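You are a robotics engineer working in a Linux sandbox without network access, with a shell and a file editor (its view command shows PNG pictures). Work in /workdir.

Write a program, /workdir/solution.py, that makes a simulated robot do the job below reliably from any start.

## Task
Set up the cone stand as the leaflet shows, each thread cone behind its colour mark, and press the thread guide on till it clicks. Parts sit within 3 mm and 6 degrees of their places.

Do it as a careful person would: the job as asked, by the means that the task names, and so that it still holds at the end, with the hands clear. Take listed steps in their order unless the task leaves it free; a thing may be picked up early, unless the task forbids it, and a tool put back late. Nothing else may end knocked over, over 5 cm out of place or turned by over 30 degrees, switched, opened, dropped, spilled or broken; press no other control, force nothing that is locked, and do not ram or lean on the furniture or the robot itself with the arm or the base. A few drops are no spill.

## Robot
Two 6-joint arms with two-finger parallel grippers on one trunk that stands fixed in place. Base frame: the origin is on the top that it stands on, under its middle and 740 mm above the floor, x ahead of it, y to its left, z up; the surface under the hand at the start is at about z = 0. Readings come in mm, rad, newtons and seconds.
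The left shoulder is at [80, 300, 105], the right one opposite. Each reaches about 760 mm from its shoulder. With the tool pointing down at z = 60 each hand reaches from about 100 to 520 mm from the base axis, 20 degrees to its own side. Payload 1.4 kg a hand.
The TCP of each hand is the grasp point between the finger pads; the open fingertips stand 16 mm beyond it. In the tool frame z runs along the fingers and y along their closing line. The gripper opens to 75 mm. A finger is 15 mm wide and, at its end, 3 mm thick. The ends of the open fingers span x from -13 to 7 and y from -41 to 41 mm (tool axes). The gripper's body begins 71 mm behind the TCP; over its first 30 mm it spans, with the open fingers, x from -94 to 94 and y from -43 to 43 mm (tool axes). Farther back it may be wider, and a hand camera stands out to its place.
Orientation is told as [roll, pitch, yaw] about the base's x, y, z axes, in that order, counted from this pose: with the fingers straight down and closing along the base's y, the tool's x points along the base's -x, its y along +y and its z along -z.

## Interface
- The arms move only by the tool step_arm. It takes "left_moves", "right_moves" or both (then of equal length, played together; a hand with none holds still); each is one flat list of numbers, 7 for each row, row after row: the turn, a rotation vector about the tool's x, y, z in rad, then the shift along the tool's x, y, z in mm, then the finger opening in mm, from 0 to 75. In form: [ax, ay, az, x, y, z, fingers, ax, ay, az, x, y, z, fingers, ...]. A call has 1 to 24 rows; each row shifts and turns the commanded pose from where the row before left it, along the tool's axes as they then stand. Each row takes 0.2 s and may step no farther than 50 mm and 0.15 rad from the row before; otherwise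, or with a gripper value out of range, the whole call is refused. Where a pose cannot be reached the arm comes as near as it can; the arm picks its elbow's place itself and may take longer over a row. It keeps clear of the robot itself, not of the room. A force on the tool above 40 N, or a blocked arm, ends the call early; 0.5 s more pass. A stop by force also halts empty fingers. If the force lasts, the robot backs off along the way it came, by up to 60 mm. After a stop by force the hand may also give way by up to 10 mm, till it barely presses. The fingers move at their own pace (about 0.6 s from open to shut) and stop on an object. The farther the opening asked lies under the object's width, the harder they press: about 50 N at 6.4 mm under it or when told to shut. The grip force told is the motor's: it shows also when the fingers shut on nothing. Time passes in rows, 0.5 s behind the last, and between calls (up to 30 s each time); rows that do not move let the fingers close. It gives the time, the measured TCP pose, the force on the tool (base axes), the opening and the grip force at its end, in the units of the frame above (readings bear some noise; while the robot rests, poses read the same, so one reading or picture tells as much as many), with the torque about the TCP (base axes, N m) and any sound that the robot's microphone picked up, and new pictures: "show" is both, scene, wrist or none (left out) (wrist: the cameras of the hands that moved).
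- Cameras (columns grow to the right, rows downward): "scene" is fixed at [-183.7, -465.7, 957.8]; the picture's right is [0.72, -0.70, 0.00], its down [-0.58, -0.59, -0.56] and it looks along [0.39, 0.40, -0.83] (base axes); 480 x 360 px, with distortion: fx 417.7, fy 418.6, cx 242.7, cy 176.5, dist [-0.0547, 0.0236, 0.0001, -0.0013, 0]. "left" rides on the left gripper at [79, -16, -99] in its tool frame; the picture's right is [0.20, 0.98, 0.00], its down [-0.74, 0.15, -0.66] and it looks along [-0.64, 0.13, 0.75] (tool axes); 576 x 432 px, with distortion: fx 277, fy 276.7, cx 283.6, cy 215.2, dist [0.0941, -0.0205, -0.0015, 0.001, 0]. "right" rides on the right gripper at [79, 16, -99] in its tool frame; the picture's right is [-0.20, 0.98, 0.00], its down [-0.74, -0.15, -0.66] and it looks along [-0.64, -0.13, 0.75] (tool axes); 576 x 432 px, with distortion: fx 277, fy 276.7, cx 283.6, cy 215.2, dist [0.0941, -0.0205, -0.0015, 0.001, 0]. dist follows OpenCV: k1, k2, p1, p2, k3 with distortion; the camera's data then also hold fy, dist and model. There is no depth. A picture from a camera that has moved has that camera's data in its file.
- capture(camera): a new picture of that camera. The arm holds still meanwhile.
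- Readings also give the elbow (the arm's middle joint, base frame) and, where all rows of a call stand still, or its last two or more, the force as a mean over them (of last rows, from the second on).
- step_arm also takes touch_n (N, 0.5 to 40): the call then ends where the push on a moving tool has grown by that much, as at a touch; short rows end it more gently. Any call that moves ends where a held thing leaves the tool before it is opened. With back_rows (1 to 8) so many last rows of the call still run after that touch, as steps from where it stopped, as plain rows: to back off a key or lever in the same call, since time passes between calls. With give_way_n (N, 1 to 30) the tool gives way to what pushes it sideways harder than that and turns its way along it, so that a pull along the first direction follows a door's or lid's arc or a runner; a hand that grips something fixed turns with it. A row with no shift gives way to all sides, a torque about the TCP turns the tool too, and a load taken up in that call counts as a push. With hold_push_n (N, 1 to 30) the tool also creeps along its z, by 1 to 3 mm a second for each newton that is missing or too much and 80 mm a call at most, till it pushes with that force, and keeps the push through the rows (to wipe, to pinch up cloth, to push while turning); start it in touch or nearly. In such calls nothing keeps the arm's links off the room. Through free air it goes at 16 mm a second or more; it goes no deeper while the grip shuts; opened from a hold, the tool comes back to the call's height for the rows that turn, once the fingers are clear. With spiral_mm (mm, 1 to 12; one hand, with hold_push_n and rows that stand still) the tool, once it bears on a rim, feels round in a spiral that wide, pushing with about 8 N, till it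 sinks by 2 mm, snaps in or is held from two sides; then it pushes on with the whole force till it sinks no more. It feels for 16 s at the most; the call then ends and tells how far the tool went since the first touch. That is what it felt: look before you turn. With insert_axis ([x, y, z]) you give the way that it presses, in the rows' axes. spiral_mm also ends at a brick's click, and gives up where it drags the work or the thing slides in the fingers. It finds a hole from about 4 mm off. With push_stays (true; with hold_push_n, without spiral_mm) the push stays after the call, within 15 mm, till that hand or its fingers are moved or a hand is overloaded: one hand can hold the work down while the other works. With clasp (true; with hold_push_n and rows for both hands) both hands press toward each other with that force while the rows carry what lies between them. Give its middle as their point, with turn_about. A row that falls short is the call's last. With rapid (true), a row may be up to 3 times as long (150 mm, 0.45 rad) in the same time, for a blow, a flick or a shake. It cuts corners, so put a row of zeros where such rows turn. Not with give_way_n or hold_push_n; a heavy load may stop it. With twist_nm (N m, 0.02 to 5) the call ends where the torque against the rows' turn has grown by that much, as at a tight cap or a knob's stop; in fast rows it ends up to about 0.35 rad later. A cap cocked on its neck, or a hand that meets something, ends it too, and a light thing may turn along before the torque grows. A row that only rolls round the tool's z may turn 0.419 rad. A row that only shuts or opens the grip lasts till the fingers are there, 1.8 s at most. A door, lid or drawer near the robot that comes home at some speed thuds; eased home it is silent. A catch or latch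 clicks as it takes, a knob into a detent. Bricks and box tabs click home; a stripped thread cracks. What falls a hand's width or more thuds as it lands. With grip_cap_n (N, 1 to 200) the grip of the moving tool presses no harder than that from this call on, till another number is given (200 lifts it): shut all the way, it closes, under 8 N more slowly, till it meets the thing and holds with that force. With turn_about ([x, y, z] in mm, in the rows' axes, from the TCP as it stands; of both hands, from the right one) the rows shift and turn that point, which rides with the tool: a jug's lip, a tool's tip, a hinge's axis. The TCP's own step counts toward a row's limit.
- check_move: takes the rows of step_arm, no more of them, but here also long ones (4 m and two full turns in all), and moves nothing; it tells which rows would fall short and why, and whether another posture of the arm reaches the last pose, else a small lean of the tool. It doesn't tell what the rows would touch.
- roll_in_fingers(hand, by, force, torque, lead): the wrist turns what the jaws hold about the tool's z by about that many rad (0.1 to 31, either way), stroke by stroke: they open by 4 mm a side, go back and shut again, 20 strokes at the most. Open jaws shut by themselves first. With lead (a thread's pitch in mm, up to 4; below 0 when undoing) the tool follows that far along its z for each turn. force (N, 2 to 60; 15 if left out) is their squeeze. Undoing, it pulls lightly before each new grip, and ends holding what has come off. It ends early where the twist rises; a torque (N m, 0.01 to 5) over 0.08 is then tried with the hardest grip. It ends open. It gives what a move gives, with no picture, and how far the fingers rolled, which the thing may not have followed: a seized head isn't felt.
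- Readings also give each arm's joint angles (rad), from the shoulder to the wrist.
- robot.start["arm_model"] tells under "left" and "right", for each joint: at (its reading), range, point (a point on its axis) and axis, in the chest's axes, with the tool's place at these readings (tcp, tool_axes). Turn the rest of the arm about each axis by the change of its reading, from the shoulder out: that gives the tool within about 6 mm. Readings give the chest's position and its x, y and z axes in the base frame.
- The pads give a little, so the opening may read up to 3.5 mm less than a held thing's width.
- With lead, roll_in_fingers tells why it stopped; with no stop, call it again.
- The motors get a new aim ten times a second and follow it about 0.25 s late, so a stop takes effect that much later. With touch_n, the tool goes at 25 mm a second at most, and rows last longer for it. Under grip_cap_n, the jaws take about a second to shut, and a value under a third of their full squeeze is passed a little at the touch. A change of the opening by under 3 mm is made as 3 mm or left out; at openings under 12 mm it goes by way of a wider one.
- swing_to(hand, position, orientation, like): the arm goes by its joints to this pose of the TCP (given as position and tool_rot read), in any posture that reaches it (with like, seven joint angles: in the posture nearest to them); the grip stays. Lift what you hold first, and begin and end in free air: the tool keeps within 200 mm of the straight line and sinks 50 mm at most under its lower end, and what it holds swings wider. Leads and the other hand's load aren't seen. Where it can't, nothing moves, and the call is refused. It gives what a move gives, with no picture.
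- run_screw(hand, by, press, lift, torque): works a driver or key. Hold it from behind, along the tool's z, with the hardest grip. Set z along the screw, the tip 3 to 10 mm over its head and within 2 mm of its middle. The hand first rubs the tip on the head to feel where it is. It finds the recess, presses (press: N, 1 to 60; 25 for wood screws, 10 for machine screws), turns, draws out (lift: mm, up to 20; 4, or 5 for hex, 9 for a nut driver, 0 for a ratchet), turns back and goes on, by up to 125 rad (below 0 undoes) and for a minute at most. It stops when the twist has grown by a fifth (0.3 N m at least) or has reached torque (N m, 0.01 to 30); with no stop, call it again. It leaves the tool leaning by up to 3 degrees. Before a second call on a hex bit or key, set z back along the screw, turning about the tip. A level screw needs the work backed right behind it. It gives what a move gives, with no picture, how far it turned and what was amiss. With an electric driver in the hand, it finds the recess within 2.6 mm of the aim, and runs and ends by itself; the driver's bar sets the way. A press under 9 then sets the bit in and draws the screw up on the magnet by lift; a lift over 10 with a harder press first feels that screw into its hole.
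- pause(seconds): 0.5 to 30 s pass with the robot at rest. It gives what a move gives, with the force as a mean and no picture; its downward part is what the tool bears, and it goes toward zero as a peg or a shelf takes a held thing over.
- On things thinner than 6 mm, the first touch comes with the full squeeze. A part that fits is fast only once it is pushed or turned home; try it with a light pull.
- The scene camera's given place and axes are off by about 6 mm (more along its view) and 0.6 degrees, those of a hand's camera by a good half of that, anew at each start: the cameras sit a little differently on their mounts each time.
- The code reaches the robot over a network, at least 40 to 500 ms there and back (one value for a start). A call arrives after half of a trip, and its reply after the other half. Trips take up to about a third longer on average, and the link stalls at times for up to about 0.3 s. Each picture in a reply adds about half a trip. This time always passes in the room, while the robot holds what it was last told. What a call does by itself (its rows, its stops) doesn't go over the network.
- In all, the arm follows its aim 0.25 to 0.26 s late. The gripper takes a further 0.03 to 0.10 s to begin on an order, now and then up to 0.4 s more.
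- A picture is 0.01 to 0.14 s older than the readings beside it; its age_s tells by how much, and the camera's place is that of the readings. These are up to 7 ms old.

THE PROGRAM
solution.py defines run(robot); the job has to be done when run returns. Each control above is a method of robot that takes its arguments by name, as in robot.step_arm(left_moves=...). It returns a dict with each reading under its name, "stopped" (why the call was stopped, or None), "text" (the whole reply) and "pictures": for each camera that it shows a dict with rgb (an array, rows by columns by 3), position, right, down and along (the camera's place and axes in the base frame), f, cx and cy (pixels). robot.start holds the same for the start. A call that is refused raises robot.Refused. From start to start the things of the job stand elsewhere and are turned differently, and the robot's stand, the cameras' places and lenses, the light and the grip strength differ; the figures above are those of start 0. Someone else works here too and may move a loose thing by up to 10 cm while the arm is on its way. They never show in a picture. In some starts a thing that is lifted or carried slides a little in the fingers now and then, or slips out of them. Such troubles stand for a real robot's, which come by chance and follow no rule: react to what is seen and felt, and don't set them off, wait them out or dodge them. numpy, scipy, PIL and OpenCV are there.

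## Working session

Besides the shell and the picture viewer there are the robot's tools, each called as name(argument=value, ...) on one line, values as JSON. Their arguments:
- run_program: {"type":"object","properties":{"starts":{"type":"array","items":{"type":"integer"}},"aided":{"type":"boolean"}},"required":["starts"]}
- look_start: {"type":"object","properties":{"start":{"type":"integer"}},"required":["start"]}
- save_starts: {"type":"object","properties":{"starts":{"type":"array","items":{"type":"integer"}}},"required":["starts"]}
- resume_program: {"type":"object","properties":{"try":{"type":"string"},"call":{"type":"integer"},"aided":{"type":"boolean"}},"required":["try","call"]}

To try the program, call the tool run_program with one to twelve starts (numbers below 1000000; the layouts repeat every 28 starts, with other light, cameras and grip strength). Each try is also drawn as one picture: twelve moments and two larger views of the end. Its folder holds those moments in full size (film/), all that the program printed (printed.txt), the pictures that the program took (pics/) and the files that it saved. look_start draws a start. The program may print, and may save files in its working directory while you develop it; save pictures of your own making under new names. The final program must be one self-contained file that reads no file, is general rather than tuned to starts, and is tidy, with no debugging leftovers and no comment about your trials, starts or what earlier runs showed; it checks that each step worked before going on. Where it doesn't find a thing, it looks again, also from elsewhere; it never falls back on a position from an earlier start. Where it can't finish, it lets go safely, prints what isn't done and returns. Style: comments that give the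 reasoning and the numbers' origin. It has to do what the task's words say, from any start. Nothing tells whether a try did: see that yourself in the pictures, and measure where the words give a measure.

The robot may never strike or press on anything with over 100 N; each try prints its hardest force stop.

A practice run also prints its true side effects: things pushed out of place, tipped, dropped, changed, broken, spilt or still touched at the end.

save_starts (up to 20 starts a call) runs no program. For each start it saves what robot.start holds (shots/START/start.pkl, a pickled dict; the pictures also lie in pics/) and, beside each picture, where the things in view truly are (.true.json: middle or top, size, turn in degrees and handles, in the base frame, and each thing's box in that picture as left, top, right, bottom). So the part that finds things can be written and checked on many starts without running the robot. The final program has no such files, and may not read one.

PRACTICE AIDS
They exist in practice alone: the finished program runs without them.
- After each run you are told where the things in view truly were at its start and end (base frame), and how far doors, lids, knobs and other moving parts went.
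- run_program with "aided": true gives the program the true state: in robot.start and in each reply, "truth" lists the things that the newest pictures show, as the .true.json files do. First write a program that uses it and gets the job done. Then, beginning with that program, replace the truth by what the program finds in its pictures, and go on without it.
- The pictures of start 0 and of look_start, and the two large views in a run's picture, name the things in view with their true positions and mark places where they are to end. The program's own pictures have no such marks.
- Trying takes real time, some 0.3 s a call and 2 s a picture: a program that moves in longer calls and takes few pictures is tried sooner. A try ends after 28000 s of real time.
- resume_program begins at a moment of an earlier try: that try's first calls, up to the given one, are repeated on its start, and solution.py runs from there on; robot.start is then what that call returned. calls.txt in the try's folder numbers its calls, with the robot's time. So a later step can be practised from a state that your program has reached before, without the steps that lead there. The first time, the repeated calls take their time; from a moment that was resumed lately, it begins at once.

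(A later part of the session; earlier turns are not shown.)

View /workdir/v/s0.png

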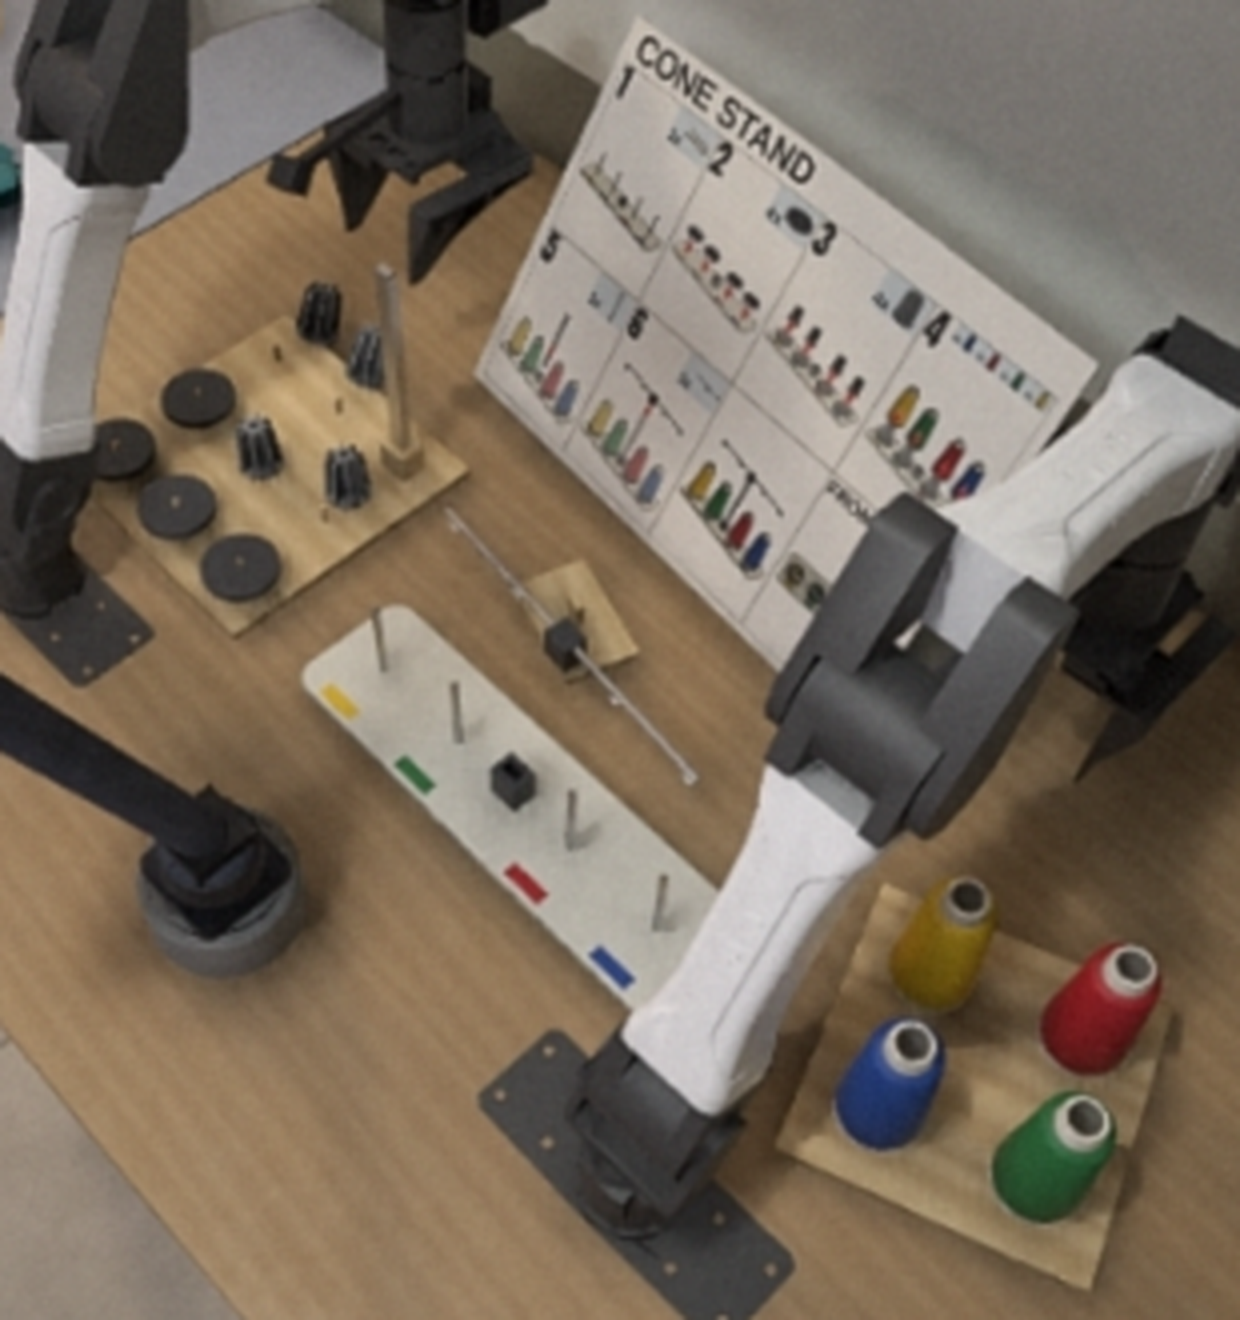

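View /workdir/v/scenes0.png

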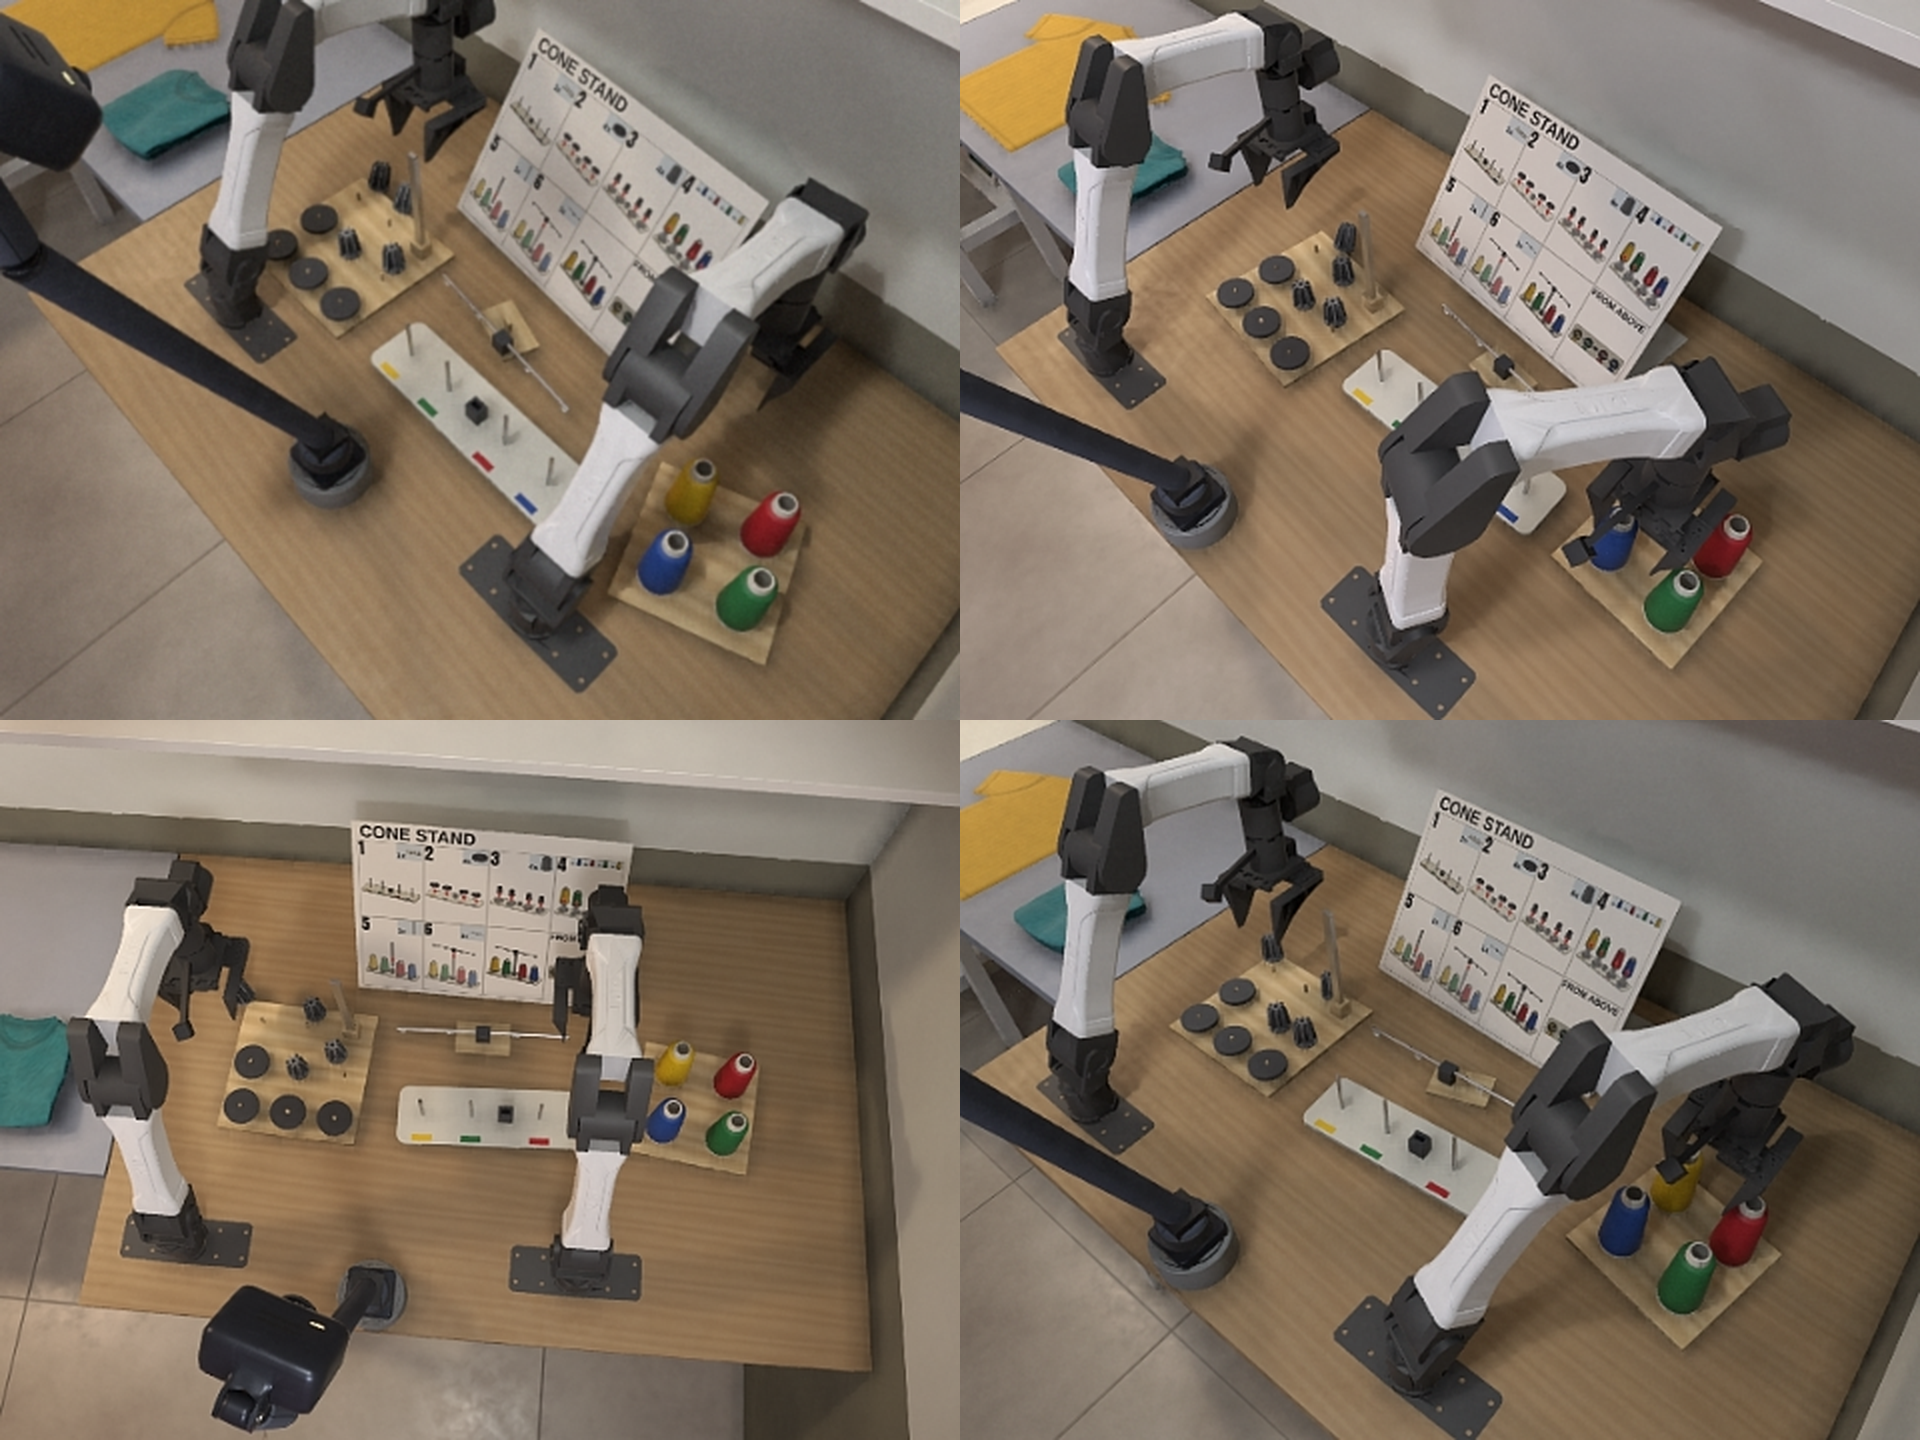

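View /workdir/v/scenes4.png

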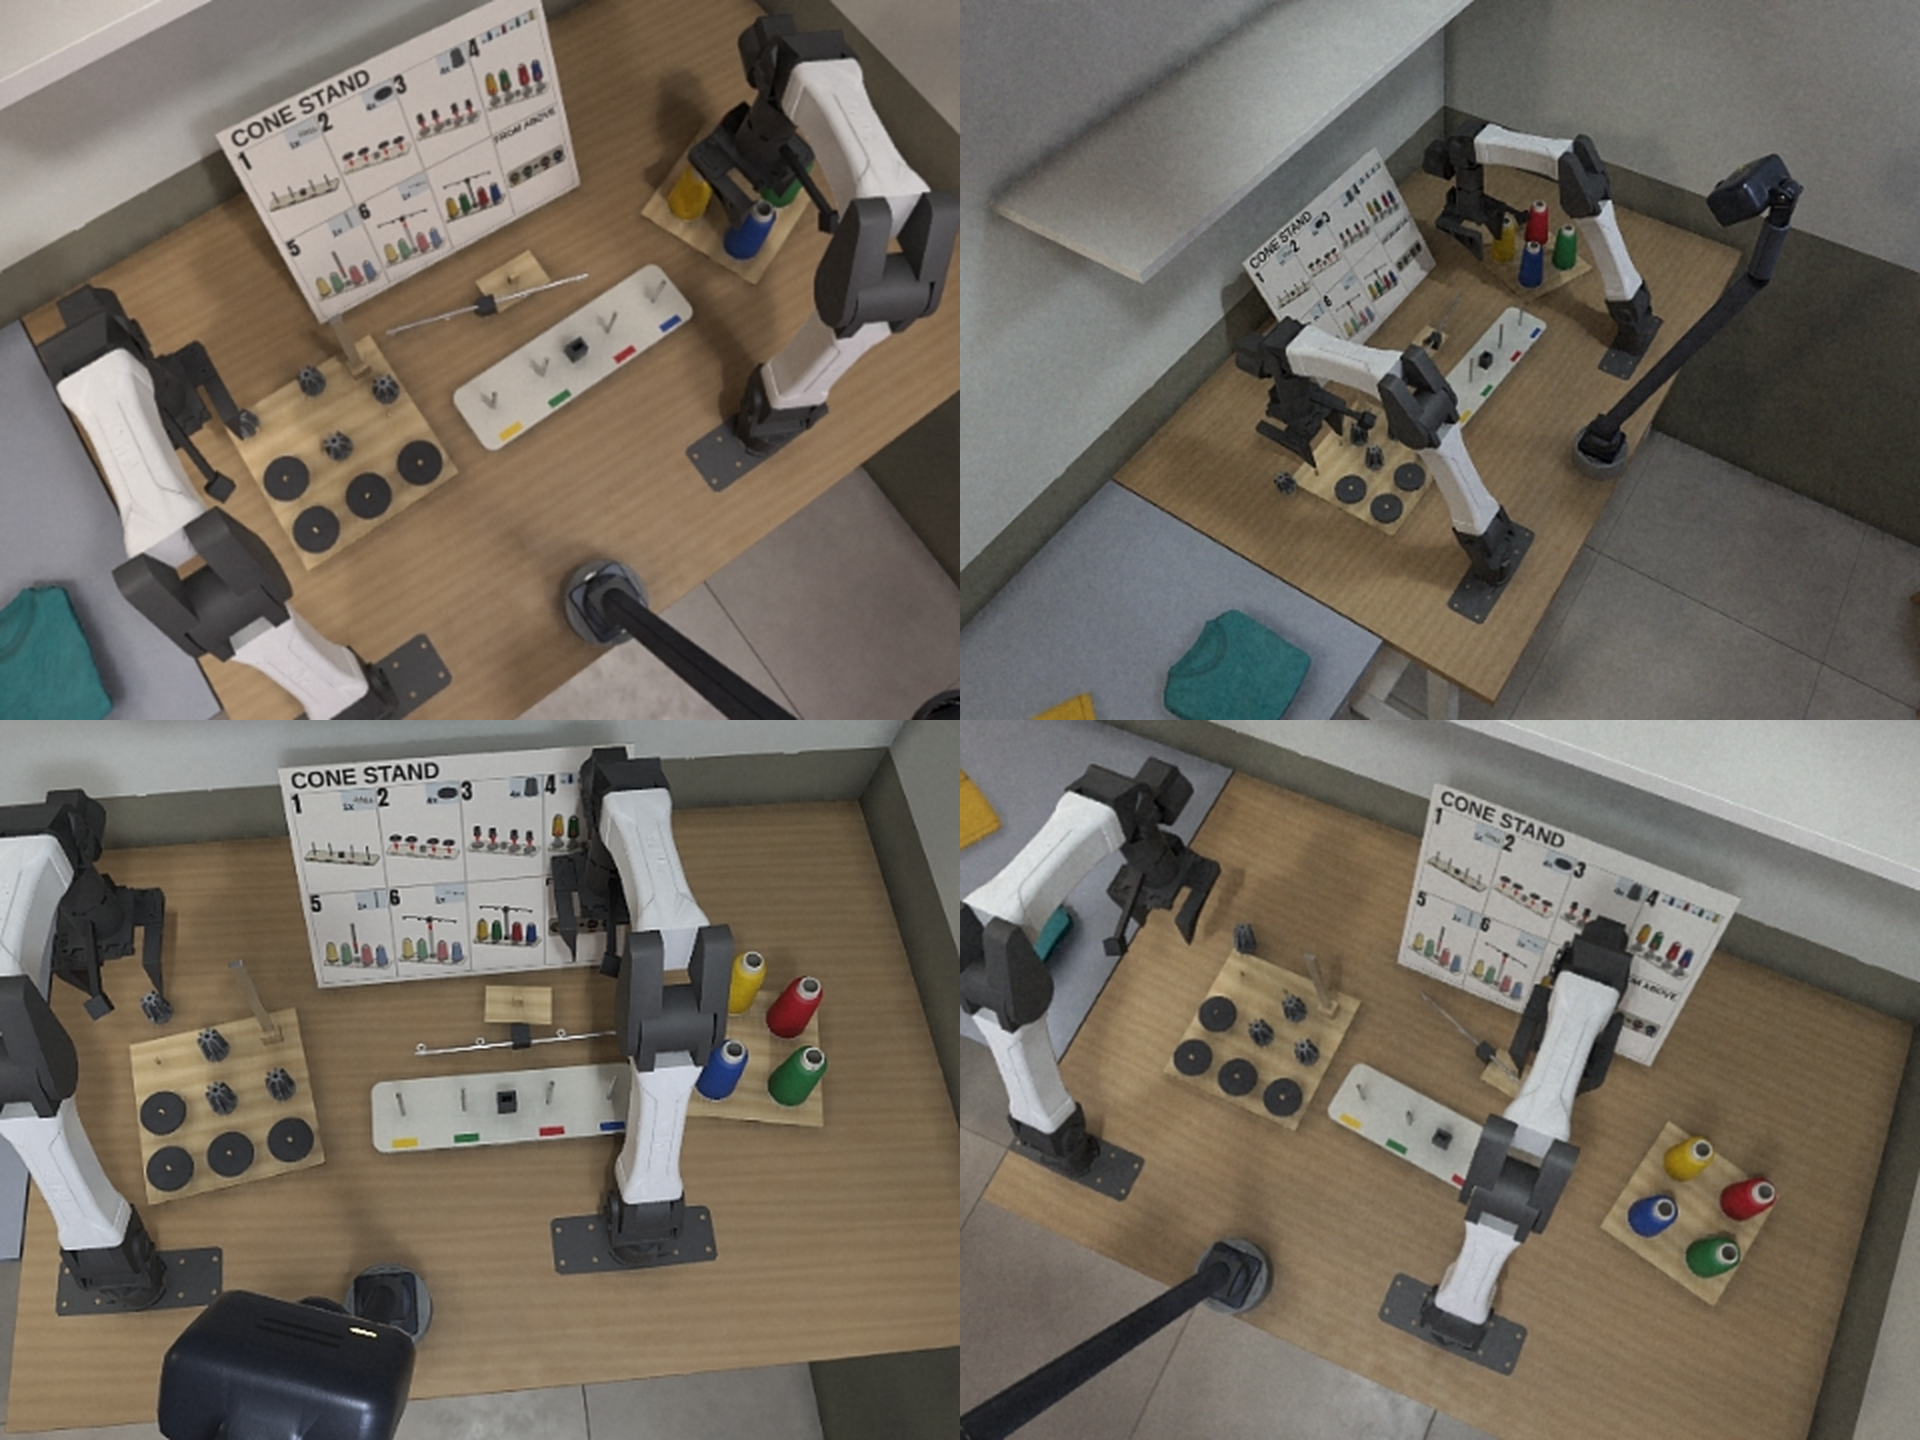

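View /workdir/v/scenes8.png

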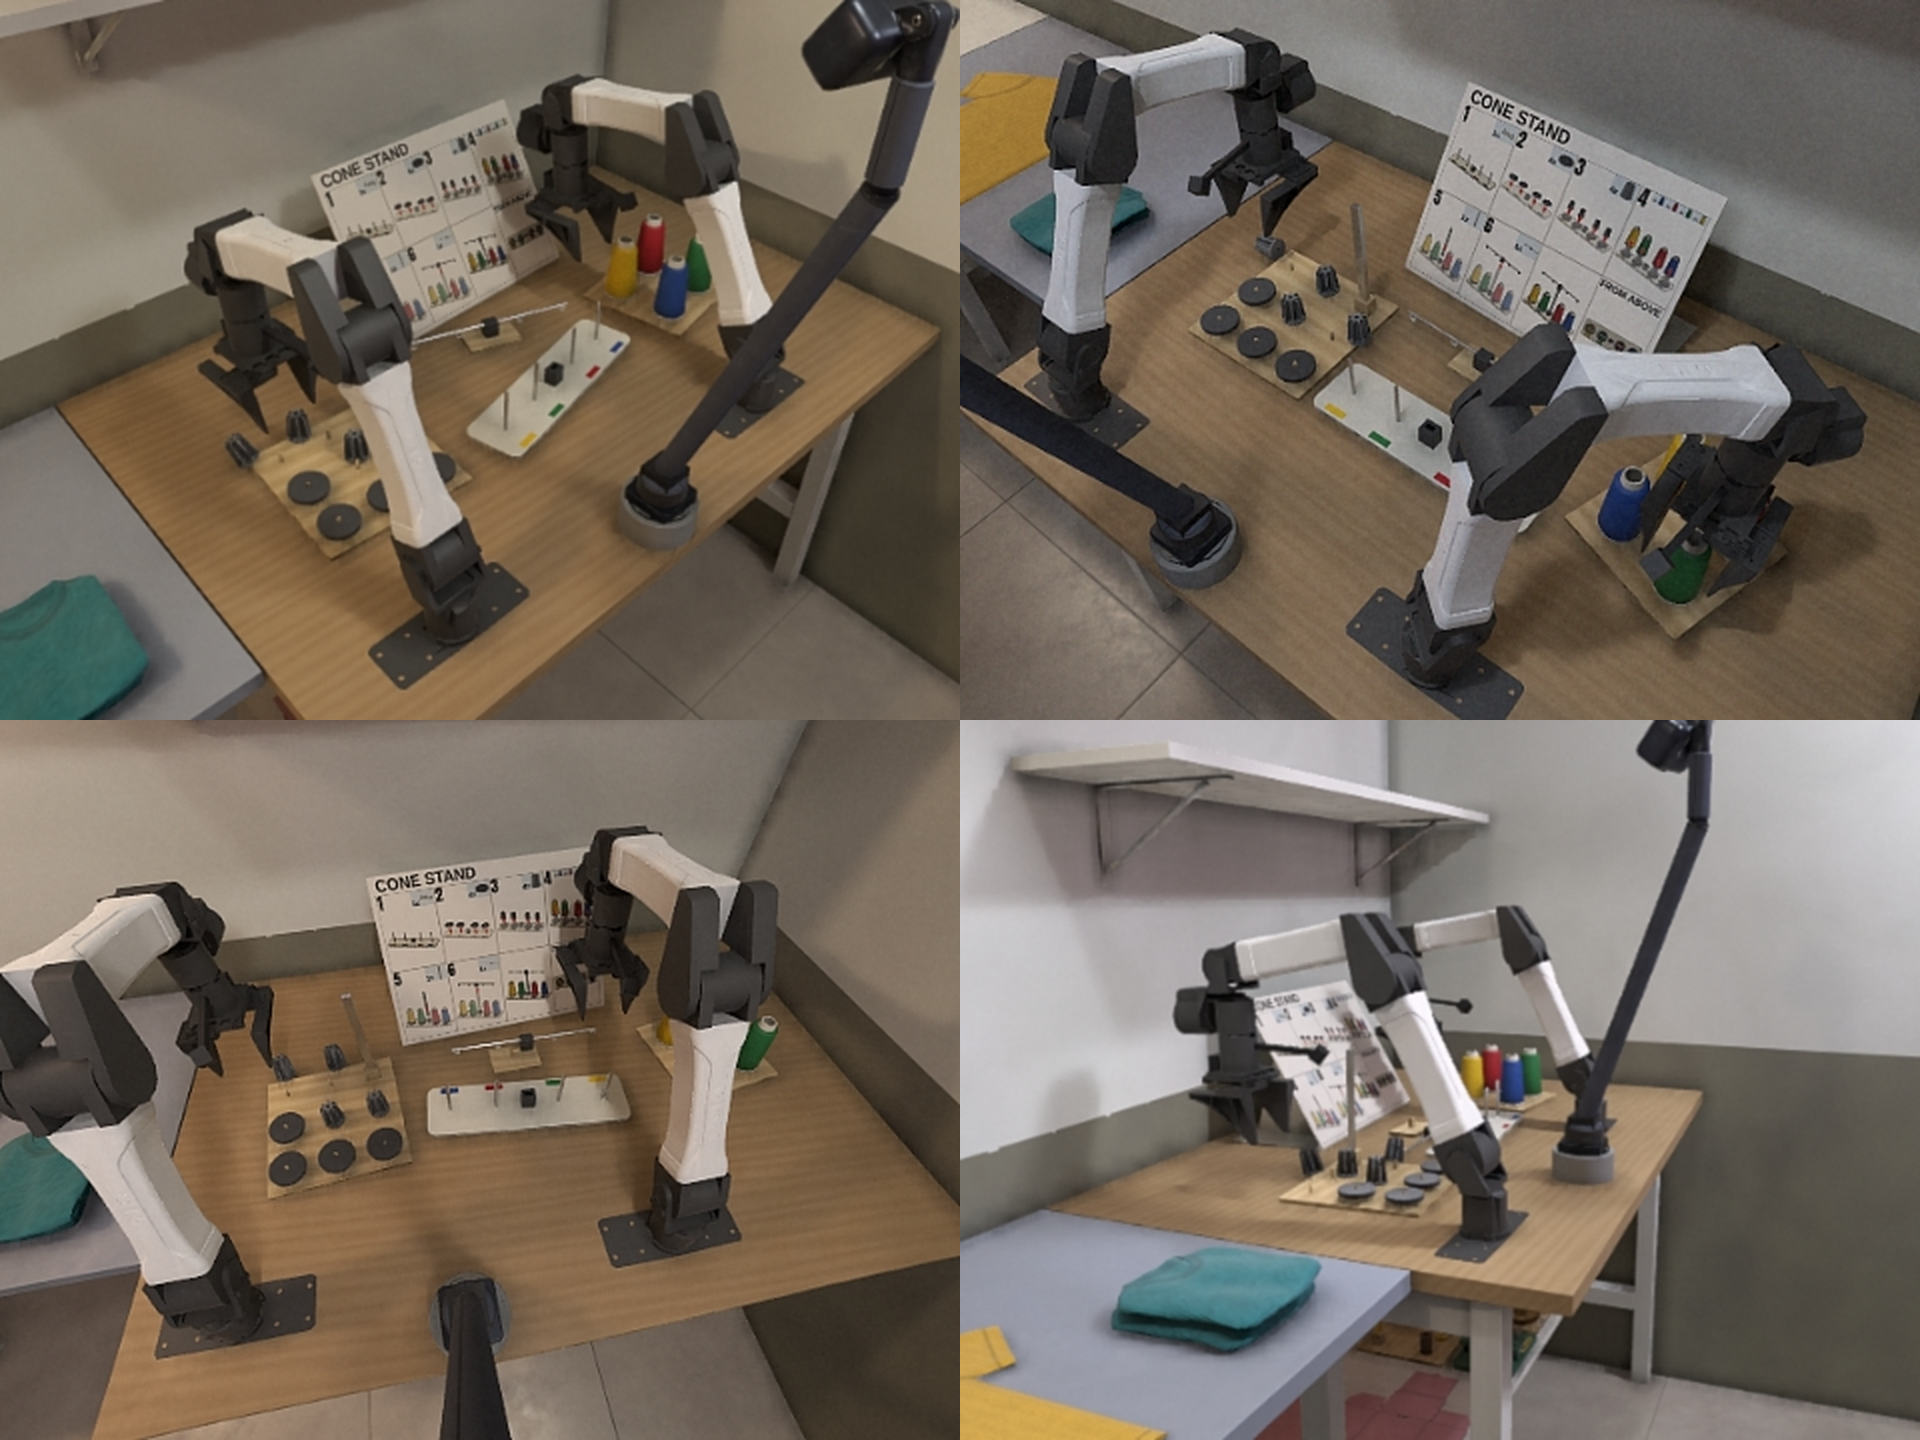

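save_starts(starts=[20,21,22,23,24,25,26,27,28,29,30,31,56,57,84,85])

```text
shots/20: start.pkl, pics/000_scene.true.json, pics/000_right.true.json, pics/000_left.true.json
shots/21: start.pkl, pics/000_scene.true.json, pics/000_right.true.json, pics/000_left.true.json
shots/22: start.pkl, pics/000_scene.true.json, pics/000_right.true.json, pics/000_left.true.json
shots/23: start.pkl, pics/000_scene.true.json, pics/000_right.true.json, pics/000_left.true.json
shots/24: start.pkl, pics/000_scene.true.json, pics/000_right.true.json, pics/000_left.true.json
shots/25: start.pkl, pics/000_scene.true.json, pics/000_right.true.json, pics/000_left.true.json
shots/26: start.pkl, pics/000_scene.true.json, pics/000_right.true.json, pics/000_left.true.json
shots/27: start.pkl, pics/000_scene.true.json, pics/000_right.true.json, pics/000_left.true.json
shots/28: start.pkl, pics/000_scene.true.json, pics/000_right.true.json, pics/000_left.true.json
shots/29: start.pkl, pics/000_scene.true.json, pics/000_right.true.json, pics/000_left.true.json
shots/30: start.pkl, pics/000_scene.true.json, pics/000_right.true.json, pics/000_left.true.json
shots/31: start.pkl, pics/000_scene.true.json, pics/000_right.true.json, pics/000_left.true.json
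shots/56: start.pkl, pics/000_scene.true.json, pics/000_right.true.json, pics/000_left.true.json
start 57: the simulator could not run this start; take another
shots/84: start.pkl, pics/000_scene.true.json, pics/000_right.true.json, pics/000_left.true.json
shots/85: start.pkl, pics/000_scene.true.json, pics/000_right.true.json, pics/000_left.true.json
```

```bash
cd /workdir; cat > tab.py <<'E'
import json,pickle,glob,numpy as np
def things(s):
    out=[]
    for c in ('scene','left','right'):
        for x in json.load(open(f'/workdir/shots/{s}/pics/000_{c}.true.json'))['things']:
            if not any(y['name']==x['name'] and y['centre']==x['centre'] for y in out): out.append(x)
    return out
if __name__=='__main__':
  for s in list(range(32))+[56,84,85]:
    d=pickle.load(open(f'/workdir/shots/{s}/start.pkl','rb'))
    T=things(s)
    f=lambda n:' '.join('(%d,%d,%d y%d t%d)'%(*x['centre'],x['yaw'],x['tilt']) for x in T if x['name']==n)
    print(s,'L',np.round(d['left_position']),'R',np.round(d['right_position']),'cam',np.round(d['pictures']['scene']['position']),d['pictures']['scene']['f'],d['pictures']['scene']['rgb'].shape[:2],d['pictures']['left']['f'])
    print('   base',f('cone stand base'),'guide',f('thread guide'),'mast',f('flat mast'),'cb',f('thread cone board'),'pb',f('pad and holder board'))
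    print('   hold',f('cone holder'))
  print(set(x['name'] for s in range(28) for x in things(s)))
E
python3 tab.py
```

```text
0 L [398. 297. 113.] R [ 398. -298.  120.] cam [-184. -466.  958.] 417.7 (360, 480) 277.0
   base (183,-70,42 y-91 t0) guide (285,-15,22 y83 t0) mast (319,193,106 y-91 t0) cb  pb (243,270,17 y-91 t0)
   hold (243,270,29 y-91 t0) (273,202,29 y-118 t0) (369,348,26 y-47 t20) (367,283,26 y-97 t21)
1 L [396. 297. 114.] R [ 287. -441.  123.] cam [ -95. -508.  918.] 382.6 (360, 480) 277.0
   base (305,-163,42 y-89 t0) guide (435,-150,22 y-99 t0) mast (394,79,106 y-97 t0) cb (350,-474,12 y-94 t0) pb 
   hold (327,164,29 y-97 t0) (337,103,29 y144 t0) (459,207,26 y95 t19) (403,155,29 y-97 t0)
2 L [398. 297. 113.] R [ 398. -297.  120.] cam [-146. -180. 1414.] 458.6 (360, 480) 277.0
   base (295,-176,42 y-87 t0) guide (429,-129,22 y-88 t0) mast (421,87,106 y-93 t0) cb  pb (349,166,17 y-93 t0)
   hold (349,166,29 y-93 t0) (381,109,29 y-66 t0) (476,282,26 y105 t19) (452,154,29 y147 t0)
3 L [398. 297. 114.] R [ 386. -455.  120.] cam [-182. -534.  886.] 400.7 (360, 480) 277.0
   base (285,-120,42 y-85 t0) guide (410,-69,22 y-88 t0) mast (412,147,106 y-90 t0) cb (373,-455,12 y-102 t0) pb 
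   hold (334,201,29 y92 t0) (336,148,29 y-90 t0) (441,328,29 y139 t0) (436,187,29 y169 t0)
4 L [398. 297. 114.] R [ 287. -440.  122.] cam [  70.  130. 1050.] 405.0 (360, 480) 277.0
   base (279,-157,42 y-89 t0) guide (398,-95,21 y-109 t7) mast (420,94,106 y-90 t0) cb (344,-481,12 y-69 t0) pb 
   hold (345,170,29 y-90 t0) (375,80,29 y28 t0) (438,257,29 y-6 t0) (438,156,29 y16 t0)
5 L [397. 297. 112.] R [ 398. -297.  119.] cam [-243.  992. 1402.] 458.6 (360, 480) 277.0
   base (287,-84,42 y-94 t0) guide (403,-81,22 y-82 t0) mast (425,149,106 y-90 t0) cb (346,-411,12 y-114 t0) pb (349,225,17 y-90 t0)
   hold (349,225,29 y-90 t0) (349,149,29 y-90 t0) (458,352,25 y-96 t17) (403,195,29 y87 t0)
6 L [397. 297. 114.] R [ 398. -297.  121.] cam [-144.  -92. 1072.] 444.7 (360, 480) 277.0
   base (242,-161,42 y-90 t0) guide (339,-189,10 y92 t90) mast (368,139,106 y-81 t0) cb  pb 
   hold (280,201,29 y-81 t0) (293,126,29 y-81 t0) (421,294,21 y-101 t0) (355,214,29 y-81 t0)
7 L [397. 297. 113.] R [ 398. -298.  120.] cam [  75. -279. 1110.] 388.6 (360, 480) 277.0
   base (287,-188,42 y-96 t0) guide (434,-195,20 y-113 t7) mast (406,50,106 y-91 t0) cb  pb 
   hold (332,127,29 y-91 t0) (330,51,29 y-91 t0) (462,223,25 y-64 t16) (385,98,29 y-164 t0)
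8 L [397. 297. 108.] R [ 398. -297.  120.] cam [-445.  713.  910.] 458.6 (360, 480) 277.0
   base (281,-93,42 y-77 t0) guide (437,-103,22 y-108 t0) mast (404,158,106 y-93 t0) cb  pb (332,238,17 y-93 t0)
   hold (352,225,29 y131 t0) (364,166,29 y-99 t0) (453,348,26 y105 t25) (440,262,29 y-30 t0)
9 L [398. 297. 108.] R [ 248. -489.  116.] cam [-209. -518.  860.] 411.5 (360, 480) 277.0
   base (286,-127,42 y-91 t0) guide (434,-110,22 y-93 t0) mast (425,99,106 y-90 t0) cb (352,-447,12 y-109 t0) pb 
   hold (349,175,29 y-90 t0) (375,70,29 y-77 t0) (438,316,16 y-175 t95) (425,175,29 y-90 t0)
10 L [397. 297. 113.] R [ 398. -297.  120.] cam [-82. -15. 634.] 217.5 (360, 480) 277.0
   base (307,-148,42 y85 t0) guide (434,-176,22 y90 t0) mast (421,111,106 y-84 t0) cb  pb (337,179,17 y-84 t0)
   hold (337,179,29 y-84 t0) (345,103,29 y-84 t0) (458,272,25 y-15 t15) (465,179,25 y59 t17)
11 L [398. 297. 114.] R [ 398. -297.  120.] cam [-334. 1404.  449.] 458.6 (360, 480) 277.0
   base (243,-169,42 y-87 t0) guide (326,-141,10 y91 t90) mast (365,105,106 y-86 t0) cb  pb 
   hold (285,176,29 y-86 t0) (312,52,26 y-89 t19) (413,158,25 y40 t17) (347,157,29 y-68 t0)
12 L [397. 297. 114.] R [ 398. -297.  121.] cam [-98. 306. 855.] 448.9 (360, 480) 277.0
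   base (309,-200,42 y-91 t0) guide (413,-207,22 y-91 t0) mast (425,49,106 y-90 t0) cb  pb (349,125,17 y-90 t0)
   hold (349,125,29 y-90 t0) (366,2,26 y-56 t24) (575,141,21 y129 t0) (444,-3,25 y-33 t17)
13 L [396. 297. 114.] R [ 398. -297.  120.] cam [-94. -33. 628.] 206.9 (360, 480) 277.0
   base (230,-203,42 y-94 t0) guide (380,-169,22 y-87 t0) mast (374,60,106 y-88 t0) cb  pb 
   hold (422,69,26 y11 t21) (326,40,29 y-171 t0) (368,212,29 y-88 t0) (419,136,26 y168 t21)
14 L [397. 297. 112.] R [ 398. -297.  119.] cam [-295. 1130. 1102.] 458.6 (360, 480) 277.0
   base (304,-148,42 y-84 t0) guide (430,-102,22 y-90 t0) mast (416,111,106 y-85 t0) cb  pb (334,180,17 y-85 t0)
   hold (334,180,29 y-85 t0) (364,119,29 y-41 t0) (404,263,29 y-85 t0) (456,187,27 y5 t25)
15 L [397. 297. 108.] R [ 399. -297.  118.] cam [-209.  450.  721.] 418.5 (360, 480) 277.0
   base (293,-161,42 y-99 t0) guide (423,-205,22 y-94 t0) mast (406,110,106 y-92 t0) cb  pb 
   hold (365,145,29 y-114 t0) (372,58,25 y-76 t16) (472,256,21 y-176 t0) (430,59,26 y-98 t19)
16 L [396. 297. 113.] R [ 398. -297.  120.] cam [-224.  245.  916.] 458.6 (360, 480) 277.0
   base (255,-173,42 y-86 t0) guide (378,-201,22 y-105 t0) mast (375,99,106 y-90 t0) cb  pb 
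   hold (309,67,29 y-44 t0) (387,281,29 y-98 t0) (396,171,29 y175 t0) (386,50,26 y70 t19)
17 L [398. 296. 119.] R [ 396. -297.  122.] cam [-139. -488. 1368.] 458.6 (360, 480) 277.0
   base (239,-170,42 y-85 t0) guide (353,-116,22 y100 t0) mast (375,99,106 y-90 t0) cb  pb (299,175,17 y-90 t0)
   hold (299,175,29 y-90 t0) (292,69,29 y166 t0) (421,243,26 y-125 t24) (400,187,29 y175 t0)
18 L [397. 297. 113.] R [ 304. -413.  119.] cam [-134. -430. 1363.] 458.6 (360, 480) 277.0
   base (261,-104,42 y-89 t0) guide (372,-53,22 y-78 t0) mast (375,149,106 y-90 t0) cb (331,-452,12 y-85 t0) pb 
   hold (318,173,29 y-168 t0) (292,101,26 y-96 t21) (375,301,29 y-90 t0) (423,201,26 y84 t21)
19 L [397. 297. 115.] R [ 396. -297.  122.] cam [-651. 1823.  572.] 458.6 (360, 480) 277.0
   base (297,-166,42 y-84 t0) guide (434,-176,22 y-92 t0) mast (425,99,106 y-90 t0) cb  pb (349,175,17 y-90 t0)
   hold (389,46,25 y-28 t16) (361,116,29 y135 t0) (437,303,25 y-169 t17) (444,195,29 y-34 t0)
20 L [397. 298. 110.] R [ 398. -297.  119.] cam [-259. 1090. 1232.] 458.6 (360, 480) 277.0
   base (292,-86,42 y-91 t0) guide (393,-132,22 y-87 t0) mast (425,149,106 y-90 t0) cb  pb (349,225,17 y-90 t0)
   hold (349,225,29 y-90 t0) (409,94,25 y11 t15) (363,166,29 y-70 t0) (425,225,29 y-90 t0)
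21 L [398. 297. 107.] R [ 398. -297.  120.] cam [-699. 1340. 1440.] 458.6 (360, 480) 277.0
   base (303,-155,42 y-85 t0) guide (423,-116,22 y-88 t0) mast  cb (334,-466,12 y-95 t0) pb (349,175,17 y-90 t0)
   hold (370,167,29 y-23 t0) (446,268,29 y-57 t0) (444,189,29 y-27 t0)
22 L [398. 297. 118.] R [ 398. -297.  124.] cam [-437. 1588. 1273.] 458.6 (360, 480) 277.0
   base (295,-183,42 y-84 t0) guide (438,-172,22 y-97 t0) mast (408,51,106 y-90 t0) cb  pb 
   hold (332,126,29 y-90 t0) (419,101,29 y-178 t0) (399,231,29 y-119 t0) (460,4,25 y180 t14)
23 L [395. 297. 114.] R [ 398. -297.  121.] cam [-125. -663.  941.] 372.1 (360, 480) 277.0
   base (238,-191,42 y-82 t0) guide (380,-228,22 y-93 t0) mast (375,49,106 y-90 t0) cb  pb 
   hold (322,119,29 y-159 t0) (406,214,29 y7 t0) (378,94,29 y96 t0)
24 L [398. 297. 103.] R [ 398. -297.  120.] cam [  66. -148. 1079.] 406.8 (360, 480) 277.0
   base (284,-100,42 y-90 t0) guide (412,-155,22 y-91 t0) mast (420,161,106 y-87 t0) cb  pb (340,234,17 y-87 t0)
   hold (340,234,29 y-87 t0) (369,106,25 y-44 t16) (413,313,29 y-87 t0) (435,206,29 y-164 t0)
25 L [397. 297. 118.] R [ 399. -297.  124.] cam [  41. -263. 1071.] 414.7 (360, 480) 277.0
   base (292,-38,42 y-100 t0) guide (430,-102,22 y-92 t0) mast (402,200,106 y-93 t0) cb  pb (331,280,17 y-93 t0)
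   hold (331,280,29 y-93 t0) (362,217,29 y71 t0) (463,348,25 y53 t17) (426,283,29 y78 t0)
26 L [396. 297. 114.] R [ 284. -447.  119.] cam [  30.  -71. 1094.] 452.0 (360, 480) 277.0
   base (287,-163,42 y-86 t0) guide (435,-114,22 y-96 t0) mast (427,88,106 y-94 t0) cb (386,-516,12 y-92 t0) pb 
   hold (345,132,29 y141 t0) (335,62,29 y170 t0) (437,240,29 y-94 t0) (432,164,29 y-94 t0)
27 L [398. 297. 114.] R [ 236. -498.  119.] cam [ -90. -610.  898.] 384.4 (360, 480) 277.0
   base (281,-136,42 y-95 t0) guide (422,-191,22 y-99 t0) mast (425,99,106 y-90 t0) cb  pb (349,175,17 y-90 t0)
   hold (419,274,29 y-128 t0) (345,75,29 y-174 t0) (422,46,25 y-92 t16) (419,210,29 y-24 t0)
28 L [398. 297. 114.] R [ 398. -297.  120.] cam [-296. -495.  873.] 412.4 (360, 480) 277.0
   base (183,-70,42 y-91 t0) guide (285,-15,22 y83 t0) mast (319,193,106 y-91 t0) cb  pb (243,270,17 y-91 t0)
   hold (243,270,29 y-91 t0) (273,202,29 y-118 t0) (369,348,26 y-47 t20) (367,283,26 y-97 t21)
29 L [397. 297. 115.] R [ 287. -443.  123.] cam [-314. -615. 1179.] 458.6 (360, 480) 277.0
   base (305,-163,42 y-89 t0) guide (435,-150,22 y-99 t0) mast (394,79,106 y-97 t0) cb (350,-474,12 y-94 t0) pb 
   hold (327,164,29 y-97 t0) (337,103,29 y144 t0) (459,207,26 y95 t19) (403,155,29 y-97 t0)
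30 L [398. 297. 113.] R [ 398. -297.  119.] cam [-202. -138. 1395.] 458.6 (360, 480) 277.0
   base (295,-176,42 y-87 t0) guide (429,-129,22 y-88 t0) mast (421,87,106 y-93 t0) cb  pb (349,166,17 y-93 t0)
   hold (349,166,29 y-93 t0) (381,109,29 y-66 t0) (476,282,26 y105 t19) (452,154,29 y147 t0)
31 L [398. 297. 114.] R [ 386. -455.  120.] cam [ -72.  -79. 1067.] 458.6 (360, 480) 277.0
   base (285,-120,42 y-85 t0) guide (410,-69,22 y-88 t0) mast (412,147,106 y-90 t0) cb (373,-455,12 y-102 t0) pb 
   hold (334,201,29 y92 t0) (336,148,29 y-90 t0) (441,328,29 y139 t0) (436,187,29 y169 t0)
56 L [398. 297. 114.] R [ 398. -297.  120.] cam [-125. -183. 1073.] 396.0 (360, 480) 277.0
   base (183,-70,42 y-91 t0) guide (285,-15,22 y83 t0) mast (319,193,106 y-91 t0) cb (254,-402,12 y-70 t0) pb (243,270,17 y-91 t0)
   hold (243,270,29 y-91 t0) (273,202,29 y-118 t0) (369,348,26 y-47 t20) (367,283,26 y-97 t21)
84 L [398. 297. 114.] R [ 398. -297.  120.] cam [-344. -474.  853.] 424.9 (360, 480) 277.0
   base (183,-70,42 y-91 t0) guide (285,-15,22 y83 t0) mast (319,193,106 y-91 t0) cb  pb (243,270,17 y-91 t0)
   hold (243,270,29 y-91 t0) (273,202,29 y-118 t0) (369,348,26 y-47 t20) (367,283,26 y-97 t21)
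85 L [397. 297. 114.] R [ 286. -443.  122.] cam [ -88. -556.  895.] 377.3 (360, 480) 277.0
   base (305,-163,42 y-89 t0) guide (435,-150,22 y-99 t0) mast (394,79,106 y-97 t0) cb (350,-474,12 y-94 t0) pb 
   hold (327,164,29 y-97 t0) (337,103,29 y144 t0) (459,207,26 y95 t19) (403,155,29 y-97 t0)
{'thread guide', 'cone holder', 'thread cone board', 'red thread cone', 'flat mast', 'green thread cone', 'cone stand leaflet', 'felt pad', 'yellow thread cone', 'pad and holder board', 'guide rest', 'blue thread cone', 'cone stand base'}
```

```bash
cd /workdir; cat > kin.py <<'E'
import numpy as np, pickle
from scipy.spatial.transform import Rotation as Rot
R0=np.diag([-1.,1,-1])
def rv(v): return Rot.from_rotvec(v).as_matrix()
def rpy(a): return Rot.from_euler('xyz',a).as_matrix()@R0
IDX=[0,1,3,4,5,6]
class Kin:
    def __init__(s,m,chest):
        s.at=np.array(m['at'])[IDX]; s.rng=np.array(m['range'])[IDX]
        s.pt=np.array(m['point'])[IDX]+chest; s.ax=np.array(m['axis'])[IDX]; s.ax/=np.linalg.norm(s.ax,axis=1)[:,None]
        s.tcp=np.array(m['tcp'])+chest; s.R=np.array(m['tool_axes']).T
    def fk(s,q,jac=False):
        R=np.eye(3);t=np.zeros(3);P=[];A=[]
        for i in range(6):
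            p=R@s.pt[i]+t;a=R@s.ax[i];P.append(p);A.append(a)
            Q=rv(a*(q[i]-s.at[i]));R=Q@R;t=Q@(t-p)+p
        p=R@s.tcp+t;Rt=R@s.R
        if jac:
            P=np.array(P);A=np.array(A)
            return p,Rt,np.vstack([np.cross(A,p-P).T,A.T]),P
        return p,Rt
    def ik(s,p,R,q=None):
        q=s.at.copy() if q is None else q.copy()
        for it in range(40):
            pp,RR,J,_=s.fk(q,True)
            e=np.r_[p-pp,200*Rot.from_matrix(R@RR.T).as_rotvec()]
            if np.linalg.norm(e)<0.05: break
            J=J.copy();J[3:]*=200
            dq=np.linalg.solve(J.T@J+4*np.eye(6),J.T@e)
            dq*=min(1,0.5/np.abs(dq).max());q=q+dq
        return q,np.linalg.norm(e),np.minimum(q-s.rng[:,0],s.rng[:,1]-q)
if __name__=='__main__':
    d=pickle.load(open('shots/0/start.pkl','rb'))
    K=Kin(d['arm_model']['left'],np.array(d['chest position']))
    for tilt in (0,10,20,30,45,60):
        print('tilt',tilt)
        for z in (20,60,100,130,160,190,220,250,280):
            ok=[]
            for r in range(80,760,10):
                q,e,m=K.ik(np.array([60+r,300,z]),rpy([0,-np.radians(tilt),0]))
                if e<0.5 and m.min()>0.03: ok.append(r)
            print('   z',z,(ok[0],ok[-1]) if ok else None,end=';')
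        print()
E
python3 kin.py; pip list 2>/dev/null | head -40; which gcc g++ cc
```

```text
tilt 0
   z 20 (80, 460);   z 60 (80, 440);   z 100 (80, 400);   z 130 (90, 360);   z 160 (150, 300);   z 190 None;   z 220 None;   z 250 None;   z 280 None;
tilt 10
   z 20 (80, 500);   z 60 (80, 490);   z 100 (80, 470);   z 130 (80, 440);   z 160 (100, 410);   z 190 (160, 350);   z 220 None;   z 250 None;   z 280 None;
tilt 20
   z 20 (80, 550);   z 60 (80, 530);   z 100 (80, 520);   z 130 (80, 500);   z 160 (80, 480);   z 190 (110, 450);   z 220 (150, 400);   z 250 (240, 320);   z 280 None;
tilt 30
   z 20 (80, 590);   z 60 (80, 580);   z 100 (80, 560);   z 130 (80, 550);   z 160 (80, 530);   z 190 (80, 510);   z 220 (110, 480);   z 250 (140, 450);   z 280 (200, 390);
tilt 45
   z 20 (130, 660);   z 60 (110, 650);   z 100 (80, 630);   z 130 (80, 620);   z 160 (80, 600);   z 190 (80, 580);   z 220 (80, 560);   z 250 (80, 540);   z 280 (110, 510);
tilt 60
   z 20 (270, 710);   z 60 (180, 710);   z 100 (160, 690);   z 130 (140, 680);   z 160 (110, 670);   z 190 (80, 660);   z 220 (80, 640);   z 250 (80, 620);   z 280 (80, 600);which: no gcc in (/usr/local/sbin:/usr/local/bin:/usr/sbin:/usr/bin:/sbin:/bin)
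which: no g++ in (/usr/local/sbin:/usr/local/bin:/usr/sbin:/usr/bin:/sbin:/bin)
which: no cc in (/usr/local/sbin:/usr/local/bin:/usr/sbin:/usr/bin:/sbin:/bin)
```

```bash
cd /workdir; cat > solution.py <<'E'
import numpy as np, time, os, pickle
from scipy.spatial.transform import Rotation as Rot
R0=np.diag([-1.,1,-1])
def rpy(a): return Rot.from_euler('xyz',a).as_matrix()@R0
def run(robot):
    print(os.getcwd(), os.path.exists('/workdir/kin.py'))
    st=robot.start
    cmd={h:(np.array(st[h+'_position'],float),rpy(st[h+'_tool_rot'])) for h in('left','right')}
    log=[]
    def go(h,p,R,op=75,show=None,**kw):
        p=np.array(p,float)
        p0,Ra=cmd[h]
        w=Rot.from_matrix(Ra.T@R).as_rotvec()
        n=max(1,int(np.ceil(max(np.linalg.norm(p-p0)/35,np.linalg.norm(w)/0.12))))
        rows=[];Rc=Ra
        for i in range(n):
            rows+=list(w/n)+list(Rc.T@(p-p0)/n)+[op]
            Rc=Rc@Rot.from_rotvec(w/n).as_matrix()
        a={h+'_moves':[float(x) for x in rows]}
        if show:a['show']=show
        t=time.time()
        r=robot.step_arm(**a,**kw)
        cmd[h]=(p,R)
        print(h,'n',n,'aim',p.round(1),'err',(np.array(r[h+'_position'])-p).round(1),np.degrees(Rot.from_matrix(rpy(r[h+'_tool_rot'])@R.T).as_rotvec()).round(1),'F',r[h+'_force'],r['stopped'],r['clock'],round(time.time()-t,2))
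        log.append(r)
        return r
    def pose(yaw,tilt): return rpy([0,-np.radians(tilt),np.radians(yaw)])
    r=go('right',[398,-297,170],pose(0,15))
    print(r['text'])
    r=go('right',[330,-200,220],pose(20,35),show='wrist')
    print(r['text'])
    go('right',[370,-200,190],pose(0,35),show='wrist')
    go('right',[370,-80,190],pose(0,35),show='wrist')
    go('right',[370,0,190],pose(0,35),show='wrist')
    go('right',[400,-60,260],pose(0,50),show='wrist')
    go('right',[400,-180,260],pose(0,50),show='wrist')
    go('right',[300,-130,150],pose(45,5),show='wrist')
    go('right',[230,-110,130],pose(45,0),show='wrist')
    go('right',[230,-110,130],pose(45,0),op=30,show='wrist')
    go('right',[230,-110,130],pose(45,0),op=0,show='wrist')
    go('right',[220,-300,150],pose(0,0),show='wrist')
    go('right',[230,-380,160],pose(-30,0),show='wrist')
    go('left',[330,290,130],pose(0,0),show='wrist')
    go('left',[240,290,90],pose(0,0),show='wrist')
    go('left',[200,290,70],pose(-20,0),show='wrist')
    go('left',[220,130,130],pose(-50,0),show='wrist')
    go('left',[190,50,120],pose(-60,0),show='both')
    pickle.dump(log,open('log.pkl','wb'))
E
```

```text
(no output)
```

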